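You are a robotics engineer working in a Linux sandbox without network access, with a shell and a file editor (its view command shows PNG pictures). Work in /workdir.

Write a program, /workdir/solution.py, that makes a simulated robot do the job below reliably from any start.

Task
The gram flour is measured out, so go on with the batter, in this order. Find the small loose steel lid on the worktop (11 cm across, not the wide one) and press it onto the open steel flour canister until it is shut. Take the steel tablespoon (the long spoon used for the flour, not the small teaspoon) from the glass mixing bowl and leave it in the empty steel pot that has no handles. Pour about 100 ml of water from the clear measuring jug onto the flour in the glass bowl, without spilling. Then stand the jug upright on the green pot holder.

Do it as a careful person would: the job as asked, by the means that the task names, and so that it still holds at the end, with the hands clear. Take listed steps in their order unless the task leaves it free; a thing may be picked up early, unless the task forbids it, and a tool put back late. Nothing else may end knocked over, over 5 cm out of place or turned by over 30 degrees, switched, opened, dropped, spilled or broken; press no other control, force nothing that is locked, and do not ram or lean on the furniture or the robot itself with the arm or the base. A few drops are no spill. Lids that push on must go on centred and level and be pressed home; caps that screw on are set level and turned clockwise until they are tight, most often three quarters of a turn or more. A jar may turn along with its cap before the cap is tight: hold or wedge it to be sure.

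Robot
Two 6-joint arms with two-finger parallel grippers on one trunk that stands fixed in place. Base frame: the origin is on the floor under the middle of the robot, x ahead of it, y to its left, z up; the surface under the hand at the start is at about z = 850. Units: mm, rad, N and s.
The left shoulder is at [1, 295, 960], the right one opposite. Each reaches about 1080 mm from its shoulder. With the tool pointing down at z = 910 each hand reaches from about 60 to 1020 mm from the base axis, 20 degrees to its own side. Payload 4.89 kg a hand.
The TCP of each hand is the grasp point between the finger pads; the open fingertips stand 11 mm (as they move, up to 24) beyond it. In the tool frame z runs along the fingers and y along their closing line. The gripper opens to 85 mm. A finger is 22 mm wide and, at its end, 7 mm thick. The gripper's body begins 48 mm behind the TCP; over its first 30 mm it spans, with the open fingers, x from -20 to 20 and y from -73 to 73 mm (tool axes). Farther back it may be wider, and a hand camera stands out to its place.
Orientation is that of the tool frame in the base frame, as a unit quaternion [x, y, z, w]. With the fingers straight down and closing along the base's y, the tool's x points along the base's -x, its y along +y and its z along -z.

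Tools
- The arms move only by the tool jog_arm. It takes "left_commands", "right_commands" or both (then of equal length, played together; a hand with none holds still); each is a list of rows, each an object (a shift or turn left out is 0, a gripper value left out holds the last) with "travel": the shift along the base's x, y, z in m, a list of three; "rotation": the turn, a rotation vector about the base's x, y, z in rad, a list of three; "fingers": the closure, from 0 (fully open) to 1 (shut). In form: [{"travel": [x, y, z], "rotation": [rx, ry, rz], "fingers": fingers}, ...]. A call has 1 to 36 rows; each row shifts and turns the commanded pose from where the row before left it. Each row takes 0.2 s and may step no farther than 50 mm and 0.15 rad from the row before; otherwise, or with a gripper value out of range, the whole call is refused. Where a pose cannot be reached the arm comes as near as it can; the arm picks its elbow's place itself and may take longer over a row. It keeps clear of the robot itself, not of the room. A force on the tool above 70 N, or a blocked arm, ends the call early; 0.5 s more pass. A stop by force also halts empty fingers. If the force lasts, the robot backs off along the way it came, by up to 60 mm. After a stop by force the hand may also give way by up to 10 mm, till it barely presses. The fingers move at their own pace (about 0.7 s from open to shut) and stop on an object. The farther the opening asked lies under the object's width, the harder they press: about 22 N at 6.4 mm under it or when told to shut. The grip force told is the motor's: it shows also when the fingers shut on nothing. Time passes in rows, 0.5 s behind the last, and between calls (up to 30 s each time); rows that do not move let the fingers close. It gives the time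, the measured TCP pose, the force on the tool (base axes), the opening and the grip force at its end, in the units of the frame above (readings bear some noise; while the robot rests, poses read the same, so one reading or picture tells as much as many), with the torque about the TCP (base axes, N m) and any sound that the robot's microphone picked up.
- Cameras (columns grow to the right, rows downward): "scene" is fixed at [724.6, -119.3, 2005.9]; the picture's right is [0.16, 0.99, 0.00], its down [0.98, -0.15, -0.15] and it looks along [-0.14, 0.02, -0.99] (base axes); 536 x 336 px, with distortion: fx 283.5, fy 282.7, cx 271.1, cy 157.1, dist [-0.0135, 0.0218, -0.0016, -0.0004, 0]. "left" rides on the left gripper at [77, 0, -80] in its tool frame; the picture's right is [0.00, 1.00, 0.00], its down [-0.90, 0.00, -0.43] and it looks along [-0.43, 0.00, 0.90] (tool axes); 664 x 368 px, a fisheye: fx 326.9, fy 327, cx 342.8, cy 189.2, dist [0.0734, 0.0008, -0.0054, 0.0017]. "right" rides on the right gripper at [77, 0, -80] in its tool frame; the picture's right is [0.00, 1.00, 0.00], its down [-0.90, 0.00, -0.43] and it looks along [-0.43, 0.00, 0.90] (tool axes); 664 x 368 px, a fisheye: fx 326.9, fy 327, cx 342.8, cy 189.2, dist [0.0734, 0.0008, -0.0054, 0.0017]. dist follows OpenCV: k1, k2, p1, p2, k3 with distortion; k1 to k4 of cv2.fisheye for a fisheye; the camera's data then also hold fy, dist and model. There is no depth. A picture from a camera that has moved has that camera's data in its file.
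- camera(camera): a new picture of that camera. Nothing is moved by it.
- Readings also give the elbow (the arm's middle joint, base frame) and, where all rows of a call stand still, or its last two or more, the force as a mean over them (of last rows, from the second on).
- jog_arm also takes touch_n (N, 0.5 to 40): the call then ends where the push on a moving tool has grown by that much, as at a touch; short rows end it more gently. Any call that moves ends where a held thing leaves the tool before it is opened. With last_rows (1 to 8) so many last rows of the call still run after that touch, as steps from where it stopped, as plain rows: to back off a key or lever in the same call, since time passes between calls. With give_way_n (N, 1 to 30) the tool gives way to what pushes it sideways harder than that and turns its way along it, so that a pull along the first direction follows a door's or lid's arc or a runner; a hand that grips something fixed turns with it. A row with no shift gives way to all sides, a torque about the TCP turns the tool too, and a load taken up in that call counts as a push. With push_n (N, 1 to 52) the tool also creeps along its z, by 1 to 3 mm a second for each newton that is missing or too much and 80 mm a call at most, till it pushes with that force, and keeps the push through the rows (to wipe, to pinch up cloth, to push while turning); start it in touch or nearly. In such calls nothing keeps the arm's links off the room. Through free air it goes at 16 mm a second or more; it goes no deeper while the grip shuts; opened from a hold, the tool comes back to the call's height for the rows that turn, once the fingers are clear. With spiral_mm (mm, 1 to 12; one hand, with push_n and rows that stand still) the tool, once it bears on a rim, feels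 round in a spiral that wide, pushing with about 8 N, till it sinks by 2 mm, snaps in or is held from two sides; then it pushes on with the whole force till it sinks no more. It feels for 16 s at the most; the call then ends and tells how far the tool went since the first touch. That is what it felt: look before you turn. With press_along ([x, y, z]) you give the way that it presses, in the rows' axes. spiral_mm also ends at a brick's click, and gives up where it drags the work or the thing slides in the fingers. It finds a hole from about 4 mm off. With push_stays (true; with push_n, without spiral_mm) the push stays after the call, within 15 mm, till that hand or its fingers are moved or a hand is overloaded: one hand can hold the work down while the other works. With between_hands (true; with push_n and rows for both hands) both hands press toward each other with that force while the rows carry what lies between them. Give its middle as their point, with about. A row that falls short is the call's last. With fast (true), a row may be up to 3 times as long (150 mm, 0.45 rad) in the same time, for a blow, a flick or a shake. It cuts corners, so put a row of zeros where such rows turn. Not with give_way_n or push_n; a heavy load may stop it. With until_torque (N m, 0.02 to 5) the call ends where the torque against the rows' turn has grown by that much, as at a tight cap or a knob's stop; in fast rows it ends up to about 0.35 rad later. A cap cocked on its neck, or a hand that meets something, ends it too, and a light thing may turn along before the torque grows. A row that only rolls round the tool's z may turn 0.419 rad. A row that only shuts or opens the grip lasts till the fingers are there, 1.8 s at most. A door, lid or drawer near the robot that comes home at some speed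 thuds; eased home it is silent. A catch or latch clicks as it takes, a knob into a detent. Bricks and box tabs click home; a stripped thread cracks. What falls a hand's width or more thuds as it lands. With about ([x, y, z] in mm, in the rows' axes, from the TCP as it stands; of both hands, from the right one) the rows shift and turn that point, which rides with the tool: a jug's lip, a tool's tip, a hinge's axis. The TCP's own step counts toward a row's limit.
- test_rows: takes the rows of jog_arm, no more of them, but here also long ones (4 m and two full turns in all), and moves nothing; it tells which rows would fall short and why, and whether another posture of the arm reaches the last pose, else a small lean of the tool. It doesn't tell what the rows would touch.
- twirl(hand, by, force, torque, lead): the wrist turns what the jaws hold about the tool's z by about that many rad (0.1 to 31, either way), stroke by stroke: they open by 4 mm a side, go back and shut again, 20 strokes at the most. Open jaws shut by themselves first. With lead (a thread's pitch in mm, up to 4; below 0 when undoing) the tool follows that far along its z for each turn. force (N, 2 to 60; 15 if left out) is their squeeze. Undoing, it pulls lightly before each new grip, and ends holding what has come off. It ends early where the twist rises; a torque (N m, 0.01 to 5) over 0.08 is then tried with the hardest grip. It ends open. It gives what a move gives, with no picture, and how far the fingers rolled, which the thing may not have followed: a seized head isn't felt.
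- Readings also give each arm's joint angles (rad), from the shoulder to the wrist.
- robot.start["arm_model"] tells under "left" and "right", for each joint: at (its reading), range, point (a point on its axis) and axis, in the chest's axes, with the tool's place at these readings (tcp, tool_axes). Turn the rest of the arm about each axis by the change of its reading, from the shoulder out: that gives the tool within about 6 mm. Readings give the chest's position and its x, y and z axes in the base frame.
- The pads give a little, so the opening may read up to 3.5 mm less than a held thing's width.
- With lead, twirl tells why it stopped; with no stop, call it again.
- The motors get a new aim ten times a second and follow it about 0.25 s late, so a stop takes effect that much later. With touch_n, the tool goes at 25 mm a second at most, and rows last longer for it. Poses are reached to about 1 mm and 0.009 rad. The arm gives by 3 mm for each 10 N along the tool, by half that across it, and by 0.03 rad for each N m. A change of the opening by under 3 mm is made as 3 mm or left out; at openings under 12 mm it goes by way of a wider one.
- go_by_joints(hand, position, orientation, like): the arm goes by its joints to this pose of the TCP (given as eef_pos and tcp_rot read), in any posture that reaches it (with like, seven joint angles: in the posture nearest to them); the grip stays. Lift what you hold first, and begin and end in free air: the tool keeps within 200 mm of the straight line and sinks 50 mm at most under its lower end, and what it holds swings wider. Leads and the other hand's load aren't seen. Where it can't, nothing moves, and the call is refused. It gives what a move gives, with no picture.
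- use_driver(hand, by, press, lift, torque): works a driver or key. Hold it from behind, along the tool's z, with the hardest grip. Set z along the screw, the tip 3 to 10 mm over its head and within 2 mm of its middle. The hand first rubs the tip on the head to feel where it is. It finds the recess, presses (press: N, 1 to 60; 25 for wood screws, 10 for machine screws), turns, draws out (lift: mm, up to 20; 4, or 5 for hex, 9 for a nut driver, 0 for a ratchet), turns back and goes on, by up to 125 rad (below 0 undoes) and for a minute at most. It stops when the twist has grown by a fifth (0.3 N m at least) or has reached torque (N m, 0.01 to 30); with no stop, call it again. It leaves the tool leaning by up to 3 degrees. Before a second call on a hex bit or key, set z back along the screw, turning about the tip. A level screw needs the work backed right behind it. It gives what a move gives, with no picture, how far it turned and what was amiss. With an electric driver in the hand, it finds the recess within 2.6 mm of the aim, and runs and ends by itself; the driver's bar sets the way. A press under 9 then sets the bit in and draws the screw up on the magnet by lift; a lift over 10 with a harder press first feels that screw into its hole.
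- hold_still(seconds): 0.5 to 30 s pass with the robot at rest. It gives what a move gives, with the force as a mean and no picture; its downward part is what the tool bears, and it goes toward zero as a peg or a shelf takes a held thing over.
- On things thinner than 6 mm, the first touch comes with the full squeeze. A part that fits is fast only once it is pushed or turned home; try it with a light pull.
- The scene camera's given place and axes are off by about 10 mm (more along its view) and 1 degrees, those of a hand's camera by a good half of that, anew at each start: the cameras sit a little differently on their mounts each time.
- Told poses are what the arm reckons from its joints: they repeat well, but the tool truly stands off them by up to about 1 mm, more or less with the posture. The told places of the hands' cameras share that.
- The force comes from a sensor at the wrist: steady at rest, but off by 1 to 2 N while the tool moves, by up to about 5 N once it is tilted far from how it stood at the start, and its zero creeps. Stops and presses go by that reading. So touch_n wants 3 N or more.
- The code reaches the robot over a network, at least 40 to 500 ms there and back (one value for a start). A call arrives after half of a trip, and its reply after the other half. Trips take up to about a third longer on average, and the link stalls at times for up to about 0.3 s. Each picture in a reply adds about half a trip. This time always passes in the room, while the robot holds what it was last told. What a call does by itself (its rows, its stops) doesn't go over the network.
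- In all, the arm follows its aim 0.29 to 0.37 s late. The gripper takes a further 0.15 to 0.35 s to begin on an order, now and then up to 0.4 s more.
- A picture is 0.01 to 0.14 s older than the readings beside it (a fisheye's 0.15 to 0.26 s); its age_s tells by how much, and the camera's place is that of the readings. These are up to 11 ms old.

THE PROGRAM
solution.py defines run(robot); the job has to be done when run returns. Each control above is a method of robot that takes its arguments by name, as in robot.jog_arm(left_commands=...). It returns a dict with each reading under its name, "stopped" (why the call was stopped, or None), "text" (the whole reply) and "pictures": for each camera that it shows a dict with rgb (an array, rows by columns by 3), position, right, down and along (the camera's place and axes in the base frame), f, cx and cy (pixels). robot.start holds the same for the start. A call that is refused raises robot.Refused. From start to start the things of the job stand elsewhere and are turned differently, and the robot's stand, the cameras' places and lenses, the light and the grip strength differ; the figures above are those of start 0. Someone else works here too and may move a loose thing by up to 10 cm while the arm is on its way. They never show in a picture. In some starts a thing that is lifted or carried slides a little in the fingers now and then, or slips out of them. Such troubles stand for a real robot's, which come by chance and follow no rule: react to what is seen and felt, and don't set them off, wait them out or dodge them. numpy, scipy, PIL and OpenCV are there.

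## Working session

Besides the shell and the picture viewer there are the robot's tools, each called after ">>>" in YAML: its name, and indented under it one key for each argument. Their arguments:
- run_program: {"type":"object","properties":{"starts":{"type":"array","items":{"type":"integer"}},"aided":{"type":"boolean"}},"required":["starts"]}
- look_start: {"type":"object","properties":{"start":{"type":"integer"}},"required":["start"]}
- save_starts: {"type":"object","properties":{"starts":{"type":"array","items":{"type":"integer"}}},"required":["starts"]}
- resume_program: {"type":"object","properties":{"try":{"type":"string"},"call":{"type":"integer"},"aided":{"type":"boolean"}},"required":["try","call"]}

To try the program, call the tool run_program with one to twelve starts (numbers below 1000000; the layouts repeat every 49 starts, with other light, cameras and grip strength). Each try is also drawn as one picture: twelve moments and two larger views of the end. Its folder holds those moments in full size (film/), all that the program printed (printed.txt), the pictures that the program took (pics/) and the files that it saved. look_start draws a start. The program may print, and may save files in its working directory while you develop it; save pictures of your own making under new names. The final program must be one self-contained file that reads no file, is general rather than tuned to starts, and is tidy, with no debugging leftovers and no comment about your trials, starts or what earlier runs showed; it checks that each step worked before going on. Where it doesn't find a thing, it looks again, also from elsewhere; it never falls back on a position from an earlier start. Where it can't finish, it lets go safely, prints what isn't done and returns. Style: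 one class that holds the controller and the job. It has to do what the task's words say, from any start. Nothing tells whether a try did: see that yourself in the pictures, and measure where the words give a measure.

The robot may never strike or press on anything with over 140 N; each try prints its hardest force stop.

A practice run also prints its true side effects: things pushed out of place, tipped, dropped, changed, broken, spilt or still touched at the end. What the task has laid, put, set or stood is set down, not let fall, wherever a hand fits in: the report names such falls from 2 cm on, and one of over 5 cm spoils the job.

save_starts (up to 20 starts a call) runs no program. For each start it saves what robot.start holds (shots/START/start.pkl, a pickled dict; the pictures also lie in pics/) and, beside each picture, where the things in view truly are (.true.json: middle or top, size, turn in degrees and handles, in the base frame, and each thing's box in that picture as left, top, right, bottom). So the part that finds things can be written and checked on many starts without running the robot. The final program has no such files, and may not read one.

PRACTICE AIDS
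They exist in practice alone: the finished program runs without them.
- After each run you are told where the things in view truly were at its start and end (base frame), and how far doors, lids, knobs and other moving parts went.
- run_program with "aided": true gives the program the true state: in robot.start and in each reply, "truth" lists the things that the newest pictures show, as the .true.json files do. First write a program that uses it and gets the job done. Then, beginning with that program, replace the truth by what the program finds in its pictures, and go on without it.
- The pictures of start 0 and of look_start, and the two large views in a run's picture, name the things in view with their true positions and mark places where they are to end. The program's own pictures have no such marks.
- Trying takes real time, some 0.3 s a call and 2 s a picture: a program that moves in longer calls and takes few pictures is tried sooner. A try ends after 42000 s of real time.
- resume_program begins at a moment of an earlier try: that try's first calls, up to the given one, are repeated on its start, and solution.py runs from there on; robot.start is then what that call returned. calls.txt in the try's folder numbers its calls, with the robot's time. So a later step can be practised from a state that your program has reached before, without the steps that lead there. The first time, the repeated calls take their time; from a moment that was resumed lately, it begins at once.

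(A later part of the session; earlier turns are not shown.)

```bash
cd /workdir/dev; cat core.py
```

```text
import numpy as np, cv2, pickle, time
from scipy.spatial.transform import Rotation
np.set_printoptions(precision=1, suppress=True, linewidth=160)
X, Y, Z = np.eye(3)
import builtins
def print(*a): builtins.print(*a, file=open('notes.txt','a'))
HANDS = ("left", "right")
TOP = 850.0

def unit(v):
    v = np.asarray(v, float)
    return v / np.linalg.norm(v)
def heading(degrees):
    return np.array([np.cos(np.radians(degrees)), np.sin(np.radians(degrees)), 0.0])
def bearing(v):
    return np.degrees(np.arctan2(v[1], v[0]))
def at_height(p, z):
    return np.array([p[0], p[1], z], float)
def turned(axis, degrees):
    return Rotation.from_rotvec(np.radians(degrees) * np.asarray(axis)).as_matrix()
def rotvec(R):
    return Rotation.from_matrix(R).as_rotvec()
def frame(z, x):
    z = unit(z)
    x = unit(x - z * (z @ x))
    return np.column_stack([x, np.cross(z, x), z])
def posture(hand, p, R):
    side = 1.0 if hand == "left" else -1.0
    z = R[:, 2]
    wrist = p - 241.8 * z - [60.0, 420.0 * side, 960.0]
    swing = bearing(wrist) + side * np.degrees(np.arcsin(133.6 / max(np.hypot(*wrist[:2]), 140.0)))
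    across = heading(swing + 90.0)
    link = unit(np.cross(z, across))
    stretch = np.linalg.norm(wrist - 99.8 * link + side * 133.6 * across)
    return stretch, np.arctan2(link @ R[:, 1], -link @ R[:, 0]), link

class Core:
    def __init__(self, robot):
        self.robot = robot
        self.state = dict(robot.start)
        self.aim = {h: self.pose(h) for h in HANDS}
        self.log = []; self.truth = {}; self.note(robot.start)
    def note(self, reply):
        self.state.update(reply)
        t = reply.get('truth') or []
        for t in (t['things'] if isinstance(t, dict) else t):
            o = self.truth.get(t['name']); self.truth[t['name']] = t
            if o and t['name'] != 'soup spoon' and t['name'] not in self.busy and np.linalg.norm(np.array(o['centre']) - t['centre']) > 3: print('MOVED', self.state['time_s'], t['name'], o['centre'], t['centre'], o['yaw'], t['yaw'], t['tilt'])
        if reply.get('stopped') and 'as much as' not in reply['stopped']: print('STOP', self.state['time_s'], reply['stopped'][:70])
        x = [l for l in reply['text'].split('\n') if not l.startswith(('left','right','chest','time','stopped','taken','truth')) and l]
        if x: print('TEXT', x)
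        return reply
    busy = ()
    def pose(self, hand):
        return (np.array(self.state[hand + "_eef_pos"], float), Rotation.from_quat(self.state[hand + "_tcp_rot"]).as_matrix())
    def force(self, hand):
        return np.array(self.state[hand + "_force"], float)
    def width(self, hand):
        return self.state[hand + "_gripper_width"]
    def play(self, paths, fingers=None, **options):
        count = len(next(iter(paths.values())))
        for first in range(0, count, 36):
            rows = {}
            for hand, path in paths.items():
                rows[hand] = []
                for p, R in path[first:first + 36]:
                    p0, R0 = self.aim[hand]
                    rows[hand].append({"travel": ((p - p0) / 1000).tolist(), "rotation": rotvec(R @ R0.T).tolist()})
                    self.aim[hand] = (p, R)
                if fingers is not None:
                    rows[hand][0]["fingers"] = fingers
            reply = self.note(self.robot.jog_arm(**{h + "_commands": r for h, r in rows.items()}, **options))
            for hand in paths:
                gap = np.linalg.norm(self.pose(hand)[0] - self.aim[hand][0])
                if reply["stopped"] or gap > 4 + 0.6 * np.linalg.norm(self.force(hand)):
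                    if not reply['stopped']: print('short', hand, round(gap), self.state[hand + '_joint angles'])
                    self.aim[hand] = self.pose(hand)
            if reply["stopped"]:
                return reply["stopped"]
        return None
    @staticmethod
    def shares(count, ease, rest):
        count = max(1, int(np.ceil(count * (1.6 if ease else 1))))
        u = np.arange(1, count + 1) / count
        return np.r_[(1 - np.cos(np.pi * u)) / 2 if ease else u, np.ones(rest)]
    def move(self, goals, step=35.0, turn=0.1, ease=False, rest=0, **options):
        legs = {h: (*self.aim[h], p - self.aim[h][0], rotvec(R @ self.aim[h][1].T)) for h, (p, R) in goals.items()}
        count = max(max(np.linalg.norm(d) / step, np.linalg.norm(w) / turn) for _, _, d, w in legs.values())
        return self.play({h: [(p + u * d, Rotation.from_rotvec(u * w).as_matrix() @ R) for u in self.shares(count, ease, rest)]
                          for h, (p, R, d, w) in legs.items()}, **options)
    def shift(self, hand, by, **options):
        return self.move({hand: (self.aim[hand][0] + by, self.aim[hand][1])}, **options)
    def grip(self, hands, fingers):
        return self.play({h: [self.aim[h]] * 3 for h in hands}, fingers)
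    def sweep(self, hand, goal, count):
        (p0, R0), (p1, R1) = self.aim[hand], goal
        roll0, roll1 = posture(hand, p0, R0)[1], posture(hand, p1, R1)[1]
        path = []
        for u in np.arange(1, count + 1) / count:
            p, z, roll = p0 + u * (p1 - p0), unit(R0[:, 2] + u * (R1[:, 2] - R0[:, 2])), roll0 + u * (roll1 - roll0)
            link = posture(hand, p, frame(z, X))[2]
            path.append((p, frame(z, -np.cos(roll) * link - np.sin(roll) * np.cross(z, link))))
        return path
    def travel(self, goals, fingers=None):
        count = 1
        for hand, goal in goals.items():
            path = [self.aim[hand]] + self.sweep(hand, goal, 20)
            turn = max(np.linalg.norm(rotvec(b[1] @ a[1].T)) for a, b in zip(path, path[1:]))
            count = max(count, 20 * turn / 0.135, np.linalg.norm(goal[0] - path[0][0]) / 45)
        self.play({h: self.sweep(h, g, int(np.ceil(count))) + [g] for h, g in goals.items()}, fingers)
        for hand in goals:
            self.aim[hand] = self.pose(hand)
    def settle(self, goals):
        self.aim.update({h: self.pose(h) for h in goals})
        self.move(goals, rest=1)
    def picture(self, camera, tag=''):
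        p = self.note(self.robot.camera(camera=camera))["pictures"][camera]
        self.log.append(dict(tag=tag, cam=camera, pic={k: v for k, v in p.items() if k != 'rgb'}, truth=dict(self.truth), read={k: v for k, v in self.state.items() if k not in ('pictures', 'truth', 'arm_model', 'text')}))
        return p
    def viewpoint(self, target, distance, side, slant=11.6):
        """Tool pose whose camera sees the target from that side."""
        out = heading(side)
        back = Z * np.cos(np.radians(slant)) + out * np.sin(np.radians(slant))
        R = turned(np.cross(Z, out), slant - 11.6) @ frame(-Z, out)
        return target + distance * back - R @ [77.0, 0.0, -80.0], R
    def look(self, hand, target, distance, side=None, slant=11.6, tag=''):
        if side is None: side = self.homeward(hand, target)
        while posture(hand, *self.viewpoint(target, distance, side, slant))[0] > 795 and slant < 50: slant += 3
        self.travel({hand: self.viewpoint(target, distance, side, slant)})
        self.play({hand: [self.aim[hand]]})
        return self.picture(hand, tag)
    def homeward(self, hand, p):
        return bearing(np.array([60.0, 420.0 if hand == "left" else -420.0]) - p[:2])
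```

```bash
cd /workdir/dev; cat a1.py
```

```text
N = dict(lid='gram flour canister lid', can='gram flour canister', pot='small steel pot', bowl='glass mixing bowl', spoon='steel tablespoon', jug='measuring jug', holder='pot holder')
class Cook(Core):
    def T(self, n, z): return at_height(self.truth[N[n]]['centre'], z)
    def tell(self, tag, n):
        t = self.truth[N[n]]; print('  ', tag, self.state['time_s'], [int(x) for x in t['centre']], 'y%d t%d' % (t['yaw'], t['tilt']), 'w%.1f' % self.width('right'))
    def park(self, hands=HANDS):
        self.travel({h: (np.array([400.0, 400.0 if h == 'left' else -330.0, 1300.0]), frame(-Z, -X)) for h in hands}, 0.0)
    def survey(self):
        self.travel({h: (np.array([420.0, 230.0 if h == 'left' else -230.0, 1320.0]), frame(-Z, -X)) for h in HANDS})
        for c in ('scene',) + HANDS: self.picture(c, 'survey')
    def calibrate(self, hand):
        for side, distance, slant in ((0, 300, 11.6), (-90, 180, 25), (90, 180, 25), (0, 170, 30)):
            c = self.T('can', 975)
            self.look(hand, c, distance, self.homeward(hand, c) + side, slant, 'calib')
        self.shift(hand, Z * 80)
    # lid
    def lid_frames(self, psi):
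        out = {'right': heading(psi), 'left': -heading(psi)}
        return out, {h: frame(-Z * np.cos(np.radians(10)) - o * np.sin(np.radians(10)), o) for h, o in out.items()}
    def plan_lid(self, lid, can):
        balls = np.array([(0, s * y, z, r) for s in (-1, 1) for y, z, r in ((50, -45, 20), (50, -70, 20), (32, 0, 14))] + [(0, 0, -100, 43), (77, 0, -88, 30), (45, 0, -100, 28)])
        def merit(psi):
            out, R = self.lid_frames(psi); m = [30]
            for h in HANDS:
                for e in (61, 75):
                    P = at_height(lid, 875) + out[h] * e + balls[:, :3] @ R[h].T
                    m.append((np.hypot(*(P - can)[:, :2].T) - 52 - balls[:, 3]).min())
                stretch, roll = np.array([posture(h, at_height(c, z) + out[h] * 61, R[h])[:2] for c, z in ((lid, 875), (lid, 1100), (can, 1100))]).T
                m += [800 - stretch.max(), 100 * (2.95 - max(np.abs(roll).max(), np.ptp(roll)))]
            return min(m) - 0.05 * abs(psi + 70)
        return max(range(-170, 10, 5), key=merit)
    def close_canister(self):
        self.calibrate('right'); self.park(['right']); self.calibrate('left')
        self.look('left', self.T('lid', 868), 260, tag='lid')
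        psi = self.plan_lid(self.T('lid', 868), self.T('can', 975)); out, R = self.lid_frames(psi); A = out['right']; across = np.cross(Z, A); H = 23.4
        c = self.T('lid', TOP)
        self.travel({h: (c + out[h] * 85 + Z * 280, R[h]) for h in HANDS}, 0.33)
        self.move({h: (c + out[h] * 75 + Z * 150, R[h]) for h in HANDS}, rest=2)
        for h in HANDS: self.picture(h, 'lidhover')
        c = self.T('lid', TOP)
        wide = {h: c + out[h] * (68.5 if h == 'left' else 74.5) + Z * H for h in HANDS}
        g = {h: (wide[h] + Z * 30, R[h]) for h in HANDS}
        self.move(g, step=20, rest=1); self.settle(g); self.picture('left', 'lidlow')
        if np.linalg.norm(self.T('lid', TOP) - c) > 4: print('lid gone'); self.move({h: (wide[h] + Z * 250, R[h]) for h in HANDS}); self.park(); return self.close_canister()
        self.move({h: (wide[h], R[h]) for h in HANDS}, step=5)
        self.shift('left', A * 14, step=3, rest=2); S0 = self.force('left') @ out['left']
        now = [at_height(self.pose('left')[0], TOP) + A * 60.5, 0.0]
        rel = {h: out[h] * 60.5 + Z * H for h in HANDS}
        self.move({'right': (now[0] + rel['right'] + A * 1.5, R['right'])}, step=2, rest=1)
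        bias = {h: self.aim[h][0] - now[0] - rel[h] for h in HANDS}
        def hands(c, t, h):
            Q = turned(-across, t); return c + Q @ rel[h], Q @ R[h]
        def play(L):
            s = self.play({h: [(hands(c, t, h)[0] + bias[h], hands(c, t, h)[1]) for c, t in L] for h in HANDS}); now[:] = L[-1]
            if s: now[0] = self.pose('left')[0] - hands(0 * now[0], now[1], 'left')[0]
            return s
        def carry(c, t, step=1, rest=0):
            for _ in range(3):
                u = self.shares(max(np.linalg.norm(c - now[0]), abs(t - now[1]) * 1.2) / step, False, rest)
                if not play([(now[0] + (c - now[0]) * k, now[1] + (t - now[1]) * k) for k in u]): return
        def trim():
            e = {h: hands(*now, h)[0] - self.pose(h)[0] for h in HANDS}
            for h in HANDS: bias[h] += e[h] - A * ((e[h] - e['left']) @ A)
            carry(*now, rest=3)
        def squeeze(f):
            for _ in range(4):
                e = f - (self.force('left') @ out['left'] - S0)
                if abs(e) < 1.5: break
                for h in HANDS: bias[h] -= out[h] * np.clip(e / 4, -1.5, 1.5)
                carry(*now, rest=2)
        def both(tag):
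            for h in HANDS: self.picture(h, tag)
            print('  ', tag, (self.T('lid', self.truth[N['lid']]['centre'][2] - 9) - now[0]).round(0), 't', self.truth[N['lid']]['tilt'], 'sq%.0f' % (self.force('left') @ out['left'] - S0))
        self.busy = [N['lid']]
        squeeze(6); carry(now[0] + Z * 8, 0, 2, 1); squeeze(12); trim(); both('lidheld')
        carry(at_height(now[0], 1075), 0, 15); carry(self.T('can', 1075), 0, 15, 2); both('lidhigh')
        goal = self.T('can', 975); beta = 4.5; lift = 52 * np.tan(np.radians(beta))
        carry(goal - A * 4 + Z * 15, 0, 12); carry(goal - A * 4 + Z * 8, beta, 2, 3); trim(); both('lidup')
        carry(goal - A * 4, beta, 1); carry(goal + A * 2.5, beta, 0.8, 3)
        play([(goal + A * (2.5 + x) - Z * (lift + 1) * x + across * 1.5 * np.sin(x * 4 * np.pi), beta * max(0, 1 - 1.2 * x)) for x in self.shares(20, False, 3)])
        carry(goal + A * 3 - Z * 9, 0, 1, 3); both('liddown')
        g = {h: (self.pose(h)[0] + out[h] * 10, R[h]) for h in HANDS}
        if self.move(g, step=3): self.move(g, step=3)
        self.move({h: (g[h][0] + Z * 130, R[h]) for h in HANDS}, rest=2); both('lidfree')
        self.park(['right'])
        c = self.T('can', 1035); Rp = frame(-Z, out['left'])
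        self.move({'left': (c + Z * 40, Rp)}, fingers=1.0); self.move({'left': (c - Z * 15, Rp)}, rest=1); self.settle({'left': (c - Z * 15, Rp)})
        self.shift('left', -Z * 25, step=3, touch_n=4); z0 = self.pose('left')[0][2]
        self.note(self.robot.jog_arm(left_commands=[{'travel': [0, 0, 0]}] * 12, push_n=48)); z1 = self.pose('left')[0][2]; f = self.force('left')[2]
        self.aim['left'] = self.pose('left'); self.shift('left', Z * 35, step=8, rest=1); self.settle({'left': (c - Z * 20, Rp)})
        self.shift('left', -Z * 25, step=3, touch_n=4); print('press', z0, z1, f, self.pose('left')[0][2])
        self.shift('left', Z * 130); self.picture('left', 'lidshut'); self.tell('shut', 'lid'); self.busy = []; self.park(['left'])
    # spoon
    def move_spoon(self):
        h = 'right'
        self.look(h, self.T('pot', 938), 300, tag='pot')
        self.look(h, self.T('bowl', 931), 320, slant=30, tag='bowl')
        def handle():
            a = heading(self.truth[N['spoon']]['yaw']); return self.T('spoon', 948) + a * 66, a
        p, a = handle()
        for s in (-50, 50): self.look(h, p - a * 30, 230, bearing(a) + s, 25, tag='spoon')
        p, a = handle(); R = frame(-Z, a)
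        self.travel({h: (p + Z * 90, R)}, 0.45); self.settle({h: (p + Z * 90, R)}); self.picture(h, 'spoonhover')
        p, a = handle()
        self.move({h: (p + Z * 90, R)}); s = self.move({h: (p + Z * 9, R)}, step=6, touch_n=5); self.busy = [N['spoon']]
        self.grip([h], 1.0); self.picture(h, 'spoongrip'); self.tell('grip %s' % bool(s), 'spoon')
        self.shift(h, a * 15 + Z * 15, step=4); self.shift(h, Z * 110, step=12, rest=2); self.picture(h, 'spoonlift'); self.tell('lift', 'spoon'); print(self.pose(h)[0])
        pot = self.T('pot', 938); others = [self.T('can', 938), self.T('holder', 938)]
        side = max(range(-180, 180, 10), key=lambda s: min(150, *[np.linalg.norm(pot + heading(s) * 110 - o) for o in others]) - 0.1 * abs((s - self.homeward(h, pot) + 180) % 360 - 180))
        b = heading(side); R = turned(np.cross(Z, b), -10) @ frame(-Z, b); p = pot + b * 95 + Z * 28
        self.travel({h: (at_height(p, 1100), R)}); self.settle({h: (at_height(p, 1100), R)}); self.picture(h, 'spoonover'); self.tell('over', 'spoon'); print(side, self.pose(h)[0])
        self.picture('left', 'spoonside')
        p = self.T('pot', 938) + b * 95 + Z * 28
        self.move({h: (p + Z * 30, R)}, step=15); s = self.move({h: (p - Z * 12, R)}, step=3, touch_n=3); self.picture(h, 'spoondown'); self.tell('down %s %.0f' % (bool(s), self.pose(h)[0][2]), 'spoon')
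        self.grip([h], 0.5); self.shift(h, Z * 120, step=15)
        self.look(h, self.T('pot', 938), 300, side, tag='potspoon'); self.tell('left', 'spoon'); print(self.T('pot', 0)); self.busy = []
    # jug
    def jug(self):
        u = -heading(self.truth[N['jug']]['yaw']); return self.T('jug', TOP) + 13 * u, bearing(u)
    def pinch(self, angle, lean, sign, height):
        n = heading(angle); t = sign * np.cross(Z, n)
        back = unit(Z + 0.09 * n) * np.cos(np.radians(lean)) + t * np.sin(np.radians(lean))
        return 56 * n + height * Z, frame(-back, t)
    def held(self, grip, c, yaw):
        Q = turned(Z, yaw); return c + Q @ grip[0], Q @ grip[1]
    def pour(self):
        h = 'right'; bowl = self.T('bowl', TOP)
        for side, d, slant in ((0, 330, 25), (60, 260, 25), (-50, 260, 20)):
            c, yaw = self.jug(); self.look(h, c + Z * 100, d, self.homeward(h, c) + side, slant, tag='jug')
        spot = bowl + [-150, -190, 0]; c, yaw = self.jug()
        def merit(plan):
            angle, sign, turn = plan; g = self.pinch(angle, 0, sign, 120)
            P = [self.held(g, c + u * (spot - c) + Z * 20, yaw + u * turn) for u in np.linspace(0, 1, 9)]
            stretch, roll = np.array([posture(h, p, R)[:2] for p, R in P]).T
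            parts = np.array([p + R @ q - (c + u * (spot - c)) for (p, R), u in zip(P, np.linspace(0, 1, 9)) for q in ((107, 0, -90), (0, 73, -60), (0, -73, -60))])
            return min(20, 795 - stretch.max(), 100 * (2.9 - max(np.abs(roll).max(), np.abs(np.diff(roll)).max()))) * 10 + parts[:, 1].min() - 0.3 * parts[:, 0].max() - 0.2 * abs(turn)
        short = (-100 - yaw + 180) % 360 - 180
        angle, sign, turn = max([(a, s, t) for a in (-140, -115, -90, -65, 65, 90, 115, 140) for s in (-1, 1) for t in (short, short - np.sign(short) * 360)], key=merit)
        print('stage', c, round(yaw), angle, sign, round(turn), round(merit((angle, sign, turn))))
        g = self.pinch(angle, 0, sign, 120); p, R = self.held(g, c, yaw)
        self.travel({h: (p - R[:, 2] * 130, R)}, 0.5); self.move({h: (p - R[:, 2] * 70, R)}, rest=1); self.settle({h: (p - R[:, 2] * 70, R)}); self.picture(h, 'jughover')
        if np.linalg.norm(self.jug()[0] - c) > 4: print('jug gone'); self.shift(h, Z * 80); return self.pour()
        s = self.move({h: (p, R)}, step=8, touch_n=5); self.busy = [N['jug']]
        self.grip([h], 1.0); self.picture(h, 'jug1grip'); self.shift(h, Z * 15, step=4, ease=True)
        self.play({h: [self.held(g, c + u * (spot - c) + Z * 15, yaw + u * turn) for u in self.shares(max(abs(turn) / 6, np.linalg.norm(spot - c) / 10), True, 2)]})
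        self.picture(h, 'jug1carried'); self.tell('carried %s' % bool(s), 'jug')
        self.shift(h, -Z * 20, step=2, touch_n=4); self.grip([h], 0.5); self.shift(h, -self.aim[h][1][:, 2] * 100, step=12)
        for side, d, slant in ((0, 330, 25), (50, 260, 25)):
            c, yaw = self.jug(); self.look(h, c + Z * 100, d, self.homeward(h, c) + side, slant, tag='jug2')
        c, yaw = self.jug(); g = self.pinch(-153, 28, 1, 124); p, R = self.held(g, c, yaw)
        self.travel({h: (p - R[:, 2] * 130, R)}, 0.62); self.move({h: (p - R[:, 2] * 65, R)}, rest=1); self.settle({h: (p - R[:, 2] * 65, R)}); self.picture(h, 'jug2hover')
        s = self.move({h: (p, R)}, step=6, touch_n=5); self.grip([h], 1.0); self.picture(h, 'jug2grip')
        self.shift(h, Z * 20, step=4, ease=True, rest=8); self.picture(h, 'level'); self.tell('lifted %s' % bool(s), 'jug')
        low = self.aim[h]; d = heading(-100)
        def tilted(th):
            Q = turned(np.cross(Z, d), th) @ turned(Z, -100); lip = at_height(self.T('bowl', 0) - d * 10 - X * 10, np.interp(th, [0, 30, 48, 60, 70], [1105, 1050, 1000, 978, 965]))
            return lip + Q @ (g[0] - [73.5, 0, 145]), Q @ g[1]
        for top in TILTS:
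            self.move({h: (low[0] + Z * 90, low[1])}, step=8, ease=True)
            over = (tilted(28)[0] - X * 60 + Z * 25, tilted(28)[1])
            self.move({h: over}, step=12, turn=0.05, ease=True); self.move({h: tilted(38)}, step=8, turn=0.04, ease=True, rest=2); self.picture(h, 'tilt38'); self.tell('38', 'jug')
            self.play({h: [tilted(t) for t in np.arange(39, top + 0.1, 0.5)] + [tilted(top)] * 15}); self.picture(h, 'tilt%d' % top); self.tell(top, 'jug')
            self.move({h: tilted(38)}, step=8, turn=0.06, ease=True); self.move({h: over}, step=12, turn=0.05, ease=True)
            self.move({h: (low[0] + Z * 90, low[1])}, step=12, turn=0.05, ease=True); self.move({h: low}, step=8, ease=True, rest=8); self.picture(h, 'level')
        self.move({h: (low[0] + Z * 90, low[1])}, step=8, ease=True)
        self.picture('scene', 'holder'); goal = self.T('holder', TOP); pot = self.T('pot', TOP)
        def merit(y):
            stretch, roll, _ = posture(h, *self.held(g, goal + Z * 20, y))
            return min(40, stretch - 250, 100 * (2.8 - abs(roll)), np.linalg.norm(goal - heading(y) * 95 - pot) - 100) - 0.1 * abs(y + 100)
        y = max(range(-200, 0, 10), key=merit); print('end yaw', y, round(merit(y)))
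        self.move({h: self.held(g, goal + Z * 110, y)}, step=14, turn=0.05, ease=True, rest=2); self.picture(h, 'overholder'); self.picture('scene', 'overholder'); self.tell('over', 'jug')
        goal = self.T('holder', TOP)
        self.move({h: self.held(g, goal + Z * 28, y)}, step=8, ease=True); s = self.shift(h, -Z * 24, step=2, touch_n=5); print('down', bool(s), self.pose(h)[0][2])
        self.grip([h], 0.62); self.shift(h, -self.aim[h][1][:, 2] * 110, step=12); self.tell('stood', 'jug')
        self.look(h, goal + Z * 100, 330, slant=20, tag='jugend'); self.tell('end', 'jug')
        self.look(h, self.T('bowl', 931), 320, slant=30, tag='bowlend'); self.park(['right'])
TILTS = (58, 63)
def run(robot):
    c = Cook(robot)
    try:
        c.survey(); c.park(['left']); c.look('right', c.T('holder', 862), 380, tag='holder'); c.close_canister(); c.move_spoon(); c.pour()
    finally:
        pickle.dump(c.log, open('log.pkl', 'wb'))
```

```bash
cd /workdir/dev; cat vis.py; cat common.py
```

```text
import numpy as np, cv2
from scipy.optimize import least_squares
from scipy.ndimage import gaussian_filter1d
from scipy.spatial.transform import Rotation
from core import unit, heading, bearing, at_height, turned, X, Y, Z, TOP

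def make_view(picture, mount=None):
    """A picture with its camera's pose and the colour and edge maps that the finders use."""
    rgb = cv2.GaussianBlur(picture["rgb"].astype(np.float32), (0, 0), 0.6)
    red, green, blue = np.moveaxis(rgb, 2, 0)
    grey = rgb.mean(2)
    white = np.clip(np.percentile(grey, 98), 130, 255)
    grey /= white
    value = rgb.max(2) + 30
    dv, du = np.gradient(grey)
    gain = 1 / (du * du + dv * dv + 0.008 ** 2)
    grain = cv2.GaussianBlur(np.dstack([(du * du - dv * dv) * gain, 2 * du * dv * gain]), (0, 0), 1.2)
    view = dict(picture, grey=grey, grain=grain, blue=picture['rgb'][..., 2].astype(np.float32) / white, axes=np.column_stack([picture[k] for k in ("right", "down", "along")]),
                bright=np.clip((grey - 0.2) / 0.35, 0, 1),
                pale=np.clip(1 - np.abs(np.log(np.maximum(grey, 0.01) / 0.4)) / 0.8, 0, 1) * np.clip(1.5 - 8 * np.ptp(rgb, axis=2) / value, 0, 1),
                yellow=np.clip((np.minimum(red, green) - blue) / value / 0.2, 0, 1),
                green=np.clip((green - np.maximum(red, blue)) / value / 0.15, 0, 1),
                red=np.clip((red - np.maximum(green, blue)) / value / 0.25, 0, 1))
    return view if mount is None else remounted(view, mount)

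def remounted(view, mount):
    axes = view["axes"]
    return dict(view, position=view["position"] + axes @ mount[:3], axes=axes @ Rotation.from_rotvec(np.radians(mount[3:])).as_matrix())

def project(view, points):
    x, y, z = np.moveaxis((points - view["position"]) @ view["axes"], -1, 0)
    k = view["dist"]
    if view["model"] == "fisheye":
        r = np.hypot(x, y) + 1e-9
        angle = np.arctan2(r, z)
        scale = angle * np.polyval([*k[::-1], 1], angle ** 2) / r
        u, v = x * scale, y * scale
    else:
        x, y = x / z, y / z
        r2 = x * x + y * y
        scale = np.polyval([k[4], k[1], k[0], 1], r2)
        u = x * scale + 2 * k[2] * x * y + k[3] * (r2 + 2 * x * x)
        v = y * scale + 2 * k[3] * x * y + k[2] * (r2 + 2 * y * y)
    return np.stack([view["f"] * u + view["cx"], view["fy"] * v + view["cy"]], -1)

def pick(image, pixels):
    pixels = pixels.astype(np.float32)
    return cv2.remap(image, pixels[..., 0], pixels[..., 1], cv2.INTER_LINEAR, borderMode=cv2.BORDER_REPLICATE)

def inside(view, pixels):
    height, width = view["grey"].shape
    return (pixels[..., 0] > 1) & (pixels[..., 0] < width - 2) & (pixels[..., 1] > 1) & (pixels[..., 1] < height - 2)

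def term_maps(view, terms, centre, half, res):
    pad = int(max(t[3] for t in terms) / res) + 3
    g = np.arange(-int(half / res) - pad, int(half / res) + pad + 1) * res
    gx, gy = np.meshgrid(centre[0] + g, centre[1] + g, indexing="ij")
    k = np.arange(-pad, pad + 1) * res
    kx, ky = np.meshgrid(k, k, indexing="ij")
    radius = np.hypot(kx, ky) + 1e-9
    planes, maps = {}, []
    for feature, z, inner, outer, _ in terms:
        if z not in planes:
            planes[z] = project(view, np.dstack([gx, gy, np.full_like(gx, z)]))
        pixels = planes[z]
        seen = inside(view, pixels).astype(np.float32)
        kernel = np.clip(np.minimum(radius - inner, outer - radius) / res + 1, 0, 1)
        kernel /= kernel.sum()
        if feature == "edge":
            dx, dy = np.gradient(cv2.GaussianBlur(pick(view["grey"], pixels), (0, 0), 0.7))
            gain = seen / (dx * dx + dy * dy + 0.012 ** 2)
            m = (cv2.filter2D((dx * dx - dy * dy) * gain, -1, kernel * (kx * kx - ky * ky) / radius ** 2)
                 + cv2.filter2D(2 * dx * dy * gain, -1, kernel * 2 * kx * ky / radius ** 2))
        else:
            m = cv2.filter2D(pick(view[feature], pixels) * seen, -1, kernel)
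        maps.append((m / np.maximum(cv2.filter2D(seen, -1, kernel), 0.7))[pad:-pad, pad:-pad])
    return np.array(maps), gx[pad:-pad, pad:-pad], gy[pad:-pad, pad:-pad]

def ring(centre, radius, z, first=0.0, last=356.0):
    angles = np.radians(np.linspace(first, last, round((last - first) / 4) + 1))
    return np.column_stack([centre[0] + radius * np.cos(angles), centre[1] + radius * np.sin(angles), np.full_like(angles, z)])

def trace(view, curve, reach, line):
    """The strongest edges (or thin bright lines) near a curve: their pixels, normals and clearness."""
    pixels = project(view, curve)
    tangent = np.gradient(pixels, axis=0)
    tangent /= np.linalg.norm(tangent, axis=1, keepdims=True) + 1e-9
    normal = tangent[:, ::-1] * [1, -1]
    offsets = np.arange(-reach - 4, reach + 4.01, 0.25)
    strip = pixels[:, None] + offsets[:, None] * normal[:, None]
    profile = np.mean([pick(view["blue" if line else "grey"], strip + s * tangent[:, None]) for s in (-1.5, 0, 1.5)], axis=0)
    if line:
        profile = gaussian_filter1d(profile, 2, axis=1)
        lift = profile[:, 16:-16] - np.maximum(profile[:, 6:-26], profile[:, 26:-6])
        energy = np.maximum(0.5 * lift + 0.25 * (2 * profile[:, 16:-16] - profile[:, 6:-26] - profile[:, 26:-6]), 0) / 3
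    else:
        energy = gaussian_filter1d(np.abs(np.gradient(profile, 0.25, axis=1)), 4.5, axis=1)[:, 16:-16]
    offsets = offsets[16:-16]
    best = (energy * (1 - 0.3 * (offsets / reach) ** 2)).argmax(1)
    strength = energy[np.arange(len(best)), best]
    clear = strength ** 2 / (strength ** 2 + 0.012 ** 2) * inside(view, pixels) * (np.abs(offsets[best]) < reach)
    return pixels + offsets[best, None] * normal, normal, clear

def fit_edges(model, guess, spread, reaches=(6, 4, 2.5, 2.5), line=False):
    """Fits model(parameters) -> [(view, curve), ...] to the pictures' edges.

    Gives the parameters and the share of the curves that lies on an edge."""
    guess, spread = np.asarray(guess, float), np.asarray(spread, float)
    values = guess
    for reach in reaches:
        found, normal, clear = (np.concatenate(a) for a in zip(*[trace(v, c, reach, line) for v, c in model(values)]))
        def gaps(x):
            return ((np.concatenate([project(v, c) for v, c in model(x)]) - found) * normal).sum(1)
        values = least_squares(lambda x: np.r_[gaps(x) * clear, (x - guess) / spread], values,
                               loss="cauchy", f_scale=reach / 4, x_scale=spread, max_nfev=12).x
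    return values, np.mean(clear * (np.abs(gaps(values)) < 1.2))

def candidates(views, terms, centre, half, res, count=1):
    score = 0
    for view in views:
        maps, gx, gy = term_maps(view, terms, centre, half, res)
        score = score + np.tensordot([t[4] for t in terms], maps, 1) / len(views)
    found = []
    for _ in range(count):
        i = np.unravel_index(score.argmax(), score.shape)
        found.append((score[i], np.array([gx[i], gy[i], TOP])))
        score[np.hypot(gx - gx[i], gy - gy[i]) < 60] = -9
    return found

def alignment(view, curves):
    """How well the picture's edges run along each of these curves, from -1 to 1."""
    pixels = project(view, curves)
    tangent = np.gradient(pixels, axis=-2)
    angle = 2 * np.arctan2(tangent[..., 1], tangent[..., 0])
    grain = pick(view["grain"], pixels)
    return -((grain[..., 0] * np.cos(angle) + grain[..., 1] * np.sin(angle)) * inside(view, pixels)).mean(-1)

def jug_rim(first=-180.0, last=176.0, G=(59.3,14,17)):
    angles = np.linspace(first, last, round((last - first) / 4) + 1)
    radius = G[0] + G[1] * np.exp(-(angles / G[2]) ** 2)
    return np.column_stack([radius * np.cos(np.radians(angles)), radius * np.sin(np.radians(angles)), np.full_like(angles, 145.0)])
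import json,glob,pickle,numpy as np,cv2
def truth(s):
    T={}
    for c in ['scene','left','right']:
        for t in json.load(open(f'/workdir/shots/{s}/pics/000_{c}.true.json'))['things']: T[t['name']]=t
    return T
def start(s): return pickle.load(open(f'/workdir/shots/{s}/start.pkl','rb'))
def montage(ims,cols,path,scale=1):
    h=max(i.shape[0] for i in ims); w=max(i.shape[1] for i in ims)
    rows=(len(ims)+cols-1)//cols
    M=np.zeros((rows*h,cols*w,3),np.uint8)
    for k,i in enumerate(ims):
        if i.ndim==2: i=np.dstack([i]*3)
        M[k//cols*h:k//cols*h+i.shape[0],k%cols*w:k%cols*w+i.shape[1]]=i
    if scale!=1: M=cv2.resize(M,None,fx=scale,fy=scale,interpolation=cv2.INTER_CUBIC)
    cv2.imwrite(path,M[...,::-1])
def load(run,name):
    return pickle.load(open(glob.glob(f'/workdir/runs/{run}*/**/{name}.pkl',recursive=True)[0],'rb'))
from scipy.spatial.transform import Rotation as Rot
np.set_printoptions(precision=2, suppress=True, linewidth=160)
def project(p,P):
    P=np.asarray(P,float); d=P-p['position']
    x,y,z=d@p['right'],d@p['down'],d@p['along']; k=p['dist']
    if p['model']=='fisheye':
        r=np.hypot(x,y)+1e-9; t=np.arctan2(r,z); t2=t*t
        s=t*(1+t2*(k[0]+t2*(k[1]+t2*(k[2]+t2*k[3]))))/r
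        u,v=x*s,y*s
    else:
        x,y=x/z,y/z; r2=x*x+y*y; s=1+r2*(k[0]+r2*(k[1]+r2*k[4]))
        u=x*s+2*k[2]*x*y+k[3]*(r2+2*x*x); v=y*s+k[2]*(r2+2*y*y)+2*k[3]*x*y
    return np.stack([p['f']*u+p['cx'],p['fy']*v+p['cy']],-1)
def ray(p,uv):
    uv=np.asarray(uv,float).reshape(-1,1,2); K=np.array([[p['f'],0,p['cx']],[0,p['fy'],p['cy']],[0,0,1]])
    if p['model']=='fisheye': n=cv2.fisheye.undistortPoints(uv,K,np.array(p['dist'],float))
    else: n=cv2.undistortPoints(uv,K,np.array(p['dist'],float))
    n=n.reshape(-1,2); d=n[:,:1]*p['right']+n[:,1:]*p['down']+p['along']
    return d/np.linalg.norm(d,axis=1,keepdims=True)
def onplane(p,uv,z):
    d=ray(p,uv); return p['position']+d*((z-p['position'][2])/d[:,2:])
def tri(obs):
    A=np.zeros((3,3)); b=np.zeros(3)
    for p,uv in obs:
        d=ray(p,uv)[0]; M=np.eye(3)-np.outer(d,d); A+=M; b+=M@p['position']
    return np.linalg.solve(A,b)
def ortho(p,c,half,z,res=0.5):
    g=np.arange(-half,half,res)+res/2
    X,Y=np.meshgrid(c[0]+g,c[1]+g,indexing='ij')
    uv=project(p,np.stack([X,Y,np.full_like(X,z)],-1)).astype(np.float32)
    return cv2.remap(p['rgb'],uv[...,0],uv[...,1],cv2.INTER_CUBIC)
def circle(c,r,z,n=72):
    a=np.linspace(0,2*np.pi,n); return np.stack([c[0]+r*np.cos(a),c[1]+r*np.sin(a),np.full(n,z)],-1)
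def big(p,k=2,gamma=1):
    im=cv2.resize(p['rgb'],None,fx=k,fy=k,interpolation=cv2.INTER_CUBIC)
    return np.ascontiguousarray((255*(im/255.)**gamma).astype(np.uint8))
def dots(im,p,P,k=2,col=(0,255,0)):
    for u,v in project(p,np.reshape(P,(-1,3))): cv2.circle(im,(int(((u+.5)*k-.5)*16),int(((v+.5)*k-.5)*16)),14,col,-1,cv2.LINE_AA,4)
def log(run):
    d=sorted(glob.glob(f'/workdir/runs/{run}'))[0]; L=pickle.load(open(d+'/log.pkl','rb'))
    fs=[f for f in sorted(glob.glob(d+'/pics/*.png'),key=lambda f:int(f.split('/')[-1].split('_')[0])) if not f.split('/')[-1].startswith('000_')]
    assert len(fs)==len(L),(len(fs),len(L))
    for e,f in zip(L,fs): e['file']=f; e['run']=d.split('/')[-1]
    return L
def pic(e): return dict(e['pic'],rgb=np.ascontiguousarray(cv2.imread(e['file'])[...,::-1]))
import os
def runs(pat='0*'): return [d.split('/')[-1] for d in sorted(glob.glob('/workdir/runs/'+pat)) if os.path.exists(d+'/log.pkl')]
N = dict(lid='gram flour canister lid', can='gram flour canister', pot='small steel pot', bowl='glass mixing bowl', spoon='steel tablespoon', jug='measuring jug', holder='pot holder')
```

```bash
cd /workdir/dev; for f in t1 t2 t3 t4 t5; do echo "#### $f"; cat $f.py; done
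```

```text
#### t1
from common import *
import vis, sys
from scipy.ndimage import maximum_filter
T=dict(
 lid=[('edge',865,54,56,1),('edge',867,34,36,.3),('bright',866,0,52,1),('bright',866,61,72,-1),('yellow',866,0,52,-1)],
 pot=[('edge',938,77,79,1),('edge',938,68,70,.5),('bright',938,71,77,1),('bright',938,84,92,-.5),('yellow',938,0,75,-1),('green',938,0,75,-1)],
 can=[('edge',975,51,53,1),('yellow',975,0,48,1),('yellow',975,57,66,-.5),('bright',975,0,48,-.3),('green',975,0,48,-1),('red',975,0,48,-1)],
 bowl=[('edge',931,88,92,1),('yellow',885,25,55,1),('bright',885,0,55,1),('bright',885,70,85,-.5)],
 jug=[('edge',995,58,61,1),('edge',895,47,52,1),('pale',895,0,42,1),('bright',895,0,42,-.5),('bright',895,58,80,-1),('pale',895,75,95,-1)],
 holder=[('green',862,0,85,1),('green',862,125,140,-1),('bright',862,0,85,0)])
def tru(e,n):
    t=e['truth'].get(N[n])
    if not t: return None
    c=np.array(t['centre'][:2],float)
    if n=='jug': a=np.radians(t['yaw']); c=c-13*np.array([np.cos(a),np.sin(a)])
    return c
def cases(kind,n):
    for r in runs():
        L=log(r)
        if kind=='scene':
            e=L[0]; e=dict(e,truth=L[2]['truth']); yield r,pic(e),tru(e,n),np.array([700,0]),520,3.,45
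        else:
            for e in L:
                if e['tag'] in dict(lid=['lid'],pot=['pot','potspoon'],can=['calib'],bowl=['bowl','spoon','bowlend'],jug=['jug','jug2'],holder=['holder'])[n]: yield r+e['tag'],pic(e),tru(e,n),tru(e,n),170,1.25,25
if __name__=='__main__':
  for kind in sys.argv[1].split(','):
    for n in sys.argv[2].split(','):
        w=np.array([t[4] for t in T[n]]); good=[]; bad=[]; G=[]; B=[]; who=[]; err=[]
        for r,p,c,mid,half,res,tol in cases(kind,n):
            if c is None: continue
            M,gx,gy=vis.term_maps(vis.make_view(p),T[n],mid,half,res); S=np.tensordot(w,M,1); d=np.hypot(gx-c[0],gy-c[1])
            i=np.unravel_index(np.where(d<tol,S,-9).argmax(),S.shape); j=np.unravel_index(np.where(np.hypot(gx-gx[i],gy-gy[i])>70,S,-9).argmax(),S.shape)
            good.append(S[i]); bad.append(S[j]); G.append(M[:,i[0],i[1]]); B.append(M[:,j[0],j[1]]); who.append((r[4:],int(gx[j]),int(gy[j]))); err.append(d[i])
        good,bad=np.array(good),np.array(bad); k=(good-bad).argmin()
        print(kind,n,len(good),'good %.2f..%.2f bad max %.2f margin %.2f'%(good.min(),good.max(),bad.max(),(good-bad).min()),who[k],'err max %.0f'%max(err)); print('    G',np.min(G,0),np.mean(G,0),'B',B[k])
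#### t2
from common import *
from vis import *
from t1 import T,tru
import pickle,sys
RR=float(sys.argv[1]) if len(sys.argv)>1 and __name__=='__main__' else 50.8; ZZ=float(sys.argv[2]) if len(sys.argv)>2 and __name__=='__main__' else 975
def calib(views,c0,r=RR,z=ZZ):
    free=[]
    for v in views:
        c=candidates([v],T['can'],c0,120,1.25)[0][1]
        x,q=fit_edges(lambda x:[(v,ring(x,r,x[2]))],[c[0],c[1],z],np.array([5,5,8.]),(8,5,3,2.5),True); free.append((x,q))
    def res(m): return np.concatenate([(remounted(v,m[:6])['position']+remounted(v,m[:6])['axes']@(v['axes'].T@(x-v['position']))-[m[6],m[7],z]) for v,(x,q) in zip(views,free)]+[m[:3]/6,m[3:6]/.6])
    s=least_squares(res,np.r_[np.zeros(6),c0]); m=s.x
    m,q=fit_edges(lambda m:[(remounted(v,m[:6]),ring(m[6:],r,z)) for v in views],m,np.array([2,2,2,.2,.2,.2,2,2]),(3,2.5),True)
    return m,q,np.abs(s.fun[:-6]).max(),min(q for x,q in free),s.fun[:-6]
if __name__=='__main__':
  M={}; E=[]; H=[]; F=[]
  for r in runs():
    L=log(r); hi={}
    for h in ('left','right'):
        es=[e for e in L if e['tag']=='calib' and e['cam']==h][:4]; c=tru(es[0],'can')
        m,q,worst,q0,f=calib([make_view(pic(e)) for e in es],c); M[r,h]=m[:6]; F.append(f)
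        for e in L:
            if e['cam']==h and e['tag']=='lidhigh':
                v=make_view(pic(e),m[:6]); t=tru(e,'can'); x,qq=fit_edges(lambda x:[(v,ring(x,RR,ZZ))],t+[1,-1],np.array([5,5.]),line=True); a=(v['position'][:2]-t); a/=np.linalg.norm(a); hi[h]=x-t; H.append([(x-t)@a,np.cross(a,x-t),qq])
        E.append([*m[:6],*(m[6:]-c),q,q0,worst])
    H[-1]+=list((hi['left']+hi['right'])/2); H[-2]+=[np.nan]*2
  E=np.array(E); H=np.array(H); print('mean',E.mean(0)); print('std ',E.std(0)); print('min q',E[:,8:10].min(0),'worst',E[:,-1].max()); print('high',np.nanmean(H,0),np.nanstd(H,0),H[:,2].min()); print(np.mean(F,0),np.std(F,0))
  pickle.dump(M,open('mounts.pkl','wb'))
#### t3
from common import *
from vis import *
from t1 import tru
M=pickle.load(open('mounts.pkl','rb'))
def lid_curves(v,c,tilt,G):
    side=bearing(v['position']-c); Q=Rotation.from_rotvec(np.radians([tilt[0],tilt[1],0])).as_matrix(); o=np.zeros(2)
    return [(v,c+k@Q.T) for k in (ring(o,G[0],G[1],side-128,side+128),ring(o,G[2],G[3],side-28,side+28),ring(o,G[4],0,side-24,side+24))]
D=[]
for r in runs():
    L=log(r)
    for tag in ('lidheld','lidhigh','lidup','liddown'):
        es=[e for e in L if e['tag']==tag]; vs=[make_view(pic(e),M[r,e['cam']]) for e in es]; t=es[1]['truth'][N['lid']]; rd=es[0]['read']
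        pl,pr=np.array(rd['left_eef_pos']),np.array(rd['right_eef_pos']); A=unit((pr-pl)*[1,1,0])
        D.append((r,tag,vs,np.array(t['centre'])-9*Z,t['tilt'],tru(es[1],'can'),(pl+pr)/2-23.4*Z,A,np.degrees(np.arcsin((pr-pl)[2]/122))))
def fit(d,G,free=False):
    r,tag,vs,c,tilt,can,guess,A,beta=d; t0=-np.cross(Z,A)[:2]*beta
    if free: return fit_edges(lambda x:sum([lid_curves(v,x[:3],x[3:5],[x[5],x[6],x[7],x[8],G[4]]) for v in vs],[]),np.r_[guess,t0,G[:4]],[3,3,3,3,3,2,2,2,2],(7,4,2.5,2.5))
    return fit_edges(lambda x:sum([lid_curves(dict(v,position=v['position']+s*x[5:]),x[:3],x[3:5],G) for v,s in zip(vs,(1,-1))],[]),np.r_[guess,t0,0,0,0],[4,4,4,4,4,.5,.5,.3],(7,4,2.5,2.5))
G=[36.5,15,55,14.5,56]
ok=[d for d in D if 'start16' not in d[0]]
for it in range(2):
    F=np.array([np.r_[x[5:],x[2]-d[3][2],q] for d in ok if d[1]=='lidhigh' for x,q in [fit(d,G,True)]]); print(np.median(F,0),F.std(0)); G=list(np.median(F,0)[:4])+[56]
for tag in ('lidheld','lidhigh','lidup','liddown'):
    E=[]
    for d in D:
        if d[1]!=tag: continue
        x,q=fit(d,G); A=d[7]; B=np.cross(Z,A); e=x[:3]-d[3]; g=x[:3]-d[6]; row=[e@A,e@B,e[2],np.hypot(*x[3:5])-d[4],q,g@A,g@B,g[2],x[3:5]@A[:2]]
        if tag=='lidhigh':
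            cs=[fit_edges(lambda y:[(v,ring(y,50.9,975,s-124,s+124))],d[5]+[1,-1],[5,5],line=True) for v in d[2] for s in [bearing(v['position']-c) for c in [x[:3]]]]
            cc=np.mean([c for c,q in cs],0); rel=at_height(cc-x[:2]-(d[5]-d[3][:2]),0); ab=at_height(cc-d[5],0); row+=[rel@A,rel@B,ab@A,ab@B,min(q for c,q in cs)]
        if 'start16' in d[0]: print('  16',tag,np.round(row[:9],1))
        else: E.append(row)
    E=np.array(E); print(tag,'mean',E.mean(0),'\n     std',E.std(0),'minq %.2f'%E[:,4].min(),'max',np.abs(E).max(0))
#### t4
from common import *
from vis import *
from t1 import tru
M=pickle.load(open('mounts.pkl','rb'))
D=[]
for r in runs():
    L=log(r)
    for tag in ('jug','jug2'):
        es=[e for e in L if e['tag']==tag]; D.append((r[4:]+tag,[make_view(pic(e),M[r,'right']) for e in es],at_height(tru(es[-1],'jug'),850),es[-1]['truth'][N['jug']]['yaw']+180))
def put(P,c,yaw): return at_height(c,850)+P@turned(Z,yaw).T
def sides(w,z,a=-86,b=-62): return [np.linspace([a,s*w,z],[b,s*w,z],8) for s in(-1,1)]
if __name__=='__main__':
  F=[]
  for n,vs,c,yaw in D:
    x,q=fit_edges(lambda x:[(v,put(jug_rim(G=x[3:6])+x[6]*Z,x,x[2])) for v in vs],np.r_[c[:2],yaw,59.3,14,17,0],[3,3,5,1,2,3,2],(4,2.5,2.5))
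    y,q2=fit_edges(lambda y:[(v,put(k,x,x[2])) for v in vs for k in sides(y[0],y[1])],[11.5,134],[1,3],(4,2.5))
    b,q3=fit_edges(lambda y:[(v,ring(x,y[0],850+y[1])) for v in vs],[50,1],[2,3],(4,2.5))
    F.append(np.r_[x[:2]-c[:2],x[2]-yaw,x[3:],q,y,q2,b,q3])
  F=np.array(F); print(np.median(F,0)); print(F.std(0)); print(F[:,7].min())
  yaws=np.arange(0,360,4.); ims=[]
  out=[]
  for n,vs,c,yaw in D:
    sp=np.array([put(jug_rim(-32,32),c,y) for y in yaws]); ci=np.array([put(jug_rim(-16,16,(59.3,0,17)),c,y) for y in yaws])
    s=np.mean([[alignment(v,sp)-alignment(v,ci), np.mean([alignment(v,np.array([put(k,c,y) for y in yaws])) for k in sides(11.5,134)],0),
        pick(v['grey'],project(v,np.array([put(np.r_[sides(5,134)[0],sides(5,134)[1]],c,y) for y in yaws]))).mean(1).clip(0,.5)] for v in vs],0)
    d=np.abs((yaws-yaw+180)%360-180); row=[]
    for t in (s[0],s[1],s[2],s[0]+s[1],s[0]+s[1]+s[2]): row.append(t[d<7].max()-t[d>20].max())
    out.append(row)
  print(np.min(out,0),np.mean(out,0))
  for n,vs,c,yaw in D[1::2]:
    lv=np.arange(10,90,.25); v=vs[1]; s=bearing(v['position']-c)
    for v in vs[:2]:
        s=bearing(v['position']-c); P=np.array([ring(c,46+.085*l,850+l,s,s+356) for l in lv]); im=pick(v['grey'],project(v,P))[::-1]
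        ims.append(cv2.resize((np.clip(im*1.6,0,1)*255).astype(np.uint8),None,fx=1.5,fy=.7))
  montage(ims[:20],10,'/workdir/viz/a.png')
#### t5
from common import *
from vis import *
from t1 import tru
M=pickle.load(open('mounts.pkl','rb'))
def outline(G):
    a=np.radians(np.arange(-90,91,22.5)); tip=np.column_stack([-G[0]+G[0]*np.cos(a),G[0]*np.sin(a)])
    s=np.linspace(G[0]+3,42,10); w=G[0]-G[1]*(s-G[0])
    P=np.r_[np.column_stack([-s,-w])[::-1],tip,np.column_stack([-s,w])]; return np.column_stack([P,0*P[:,0]])
def place(P,x): return x[:3]+P@(turned(Z,x[3])@turned(Y,-x[4])).T
if __name__=='__main__':
  F=[]; B=[]; P=[]; ims=[]
  for r in runs():
    L=log(r); es=[e for e in L if e['tag'] in('spoon','spoonhover')]; vs=[make_view(pic(e),M[r,'right']) for e in es]; c=at_height(tru(es[0],'bowl'),0)
    x,q=fit_edges(lambda x:[(v,place(outline(x[5:]),x)) for v in vs],np.r_[c+[-108,-75,958],-152,30,8.6,.03],[5,5,5,5,8,1,.03],(10,6,4,2.5,2.5)); F.append(np.r_[x[:3]-c,x[3:],q])
    y,q=fit_edges(lambda y:[(v,ring(y,y[2],y[3])) for v in vs[:2]],[c[0],c[1],91,930],[3,3,2,2],(4,2.5,2.5)); B.append(np.r_[y[:2]-c[:2],y[2:],q])
    e=[e for e in L if e['tag']=='pot'][0]; v=make_view(pic(e),M[r,'right']); c=tru(e,'pot')
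    y,q=fit_edges(lambda y:[(v,ring(y,y[2],938)),(v,ring(y,y[3],938))],[c[0],c[1],79,69],[3,3,2,2],(4,2.5,2.5)); P.append(np.r_[y[:2]-c[:2],y[2:],q])
    if r[-2:] in('t9','t6','11'):
        for v in vs:
            im=big(v,2,.8); dots(im,v,place(outline(x[5:]),x)); u,w=(project(v,x[:3])*2).astype(int); ims.append(cv2.resize(im[max(0,w-100):w+160,u-130:u+130],None,fx=.8,fy=.8))
        for e in L:
            if e['tag'] in('spoongrip','spoonover','spoondown'): ims.append(cv2.resize(big(pic(e),1,.7)[108:,215:475],None,fx=.8,fy=.8))
  for A in (F,B,P): print(np.median(A,0),np.std(A,0),np.min(A,0)[-1])
  montage(ims,6,'/workdir/viz/a.png')
```

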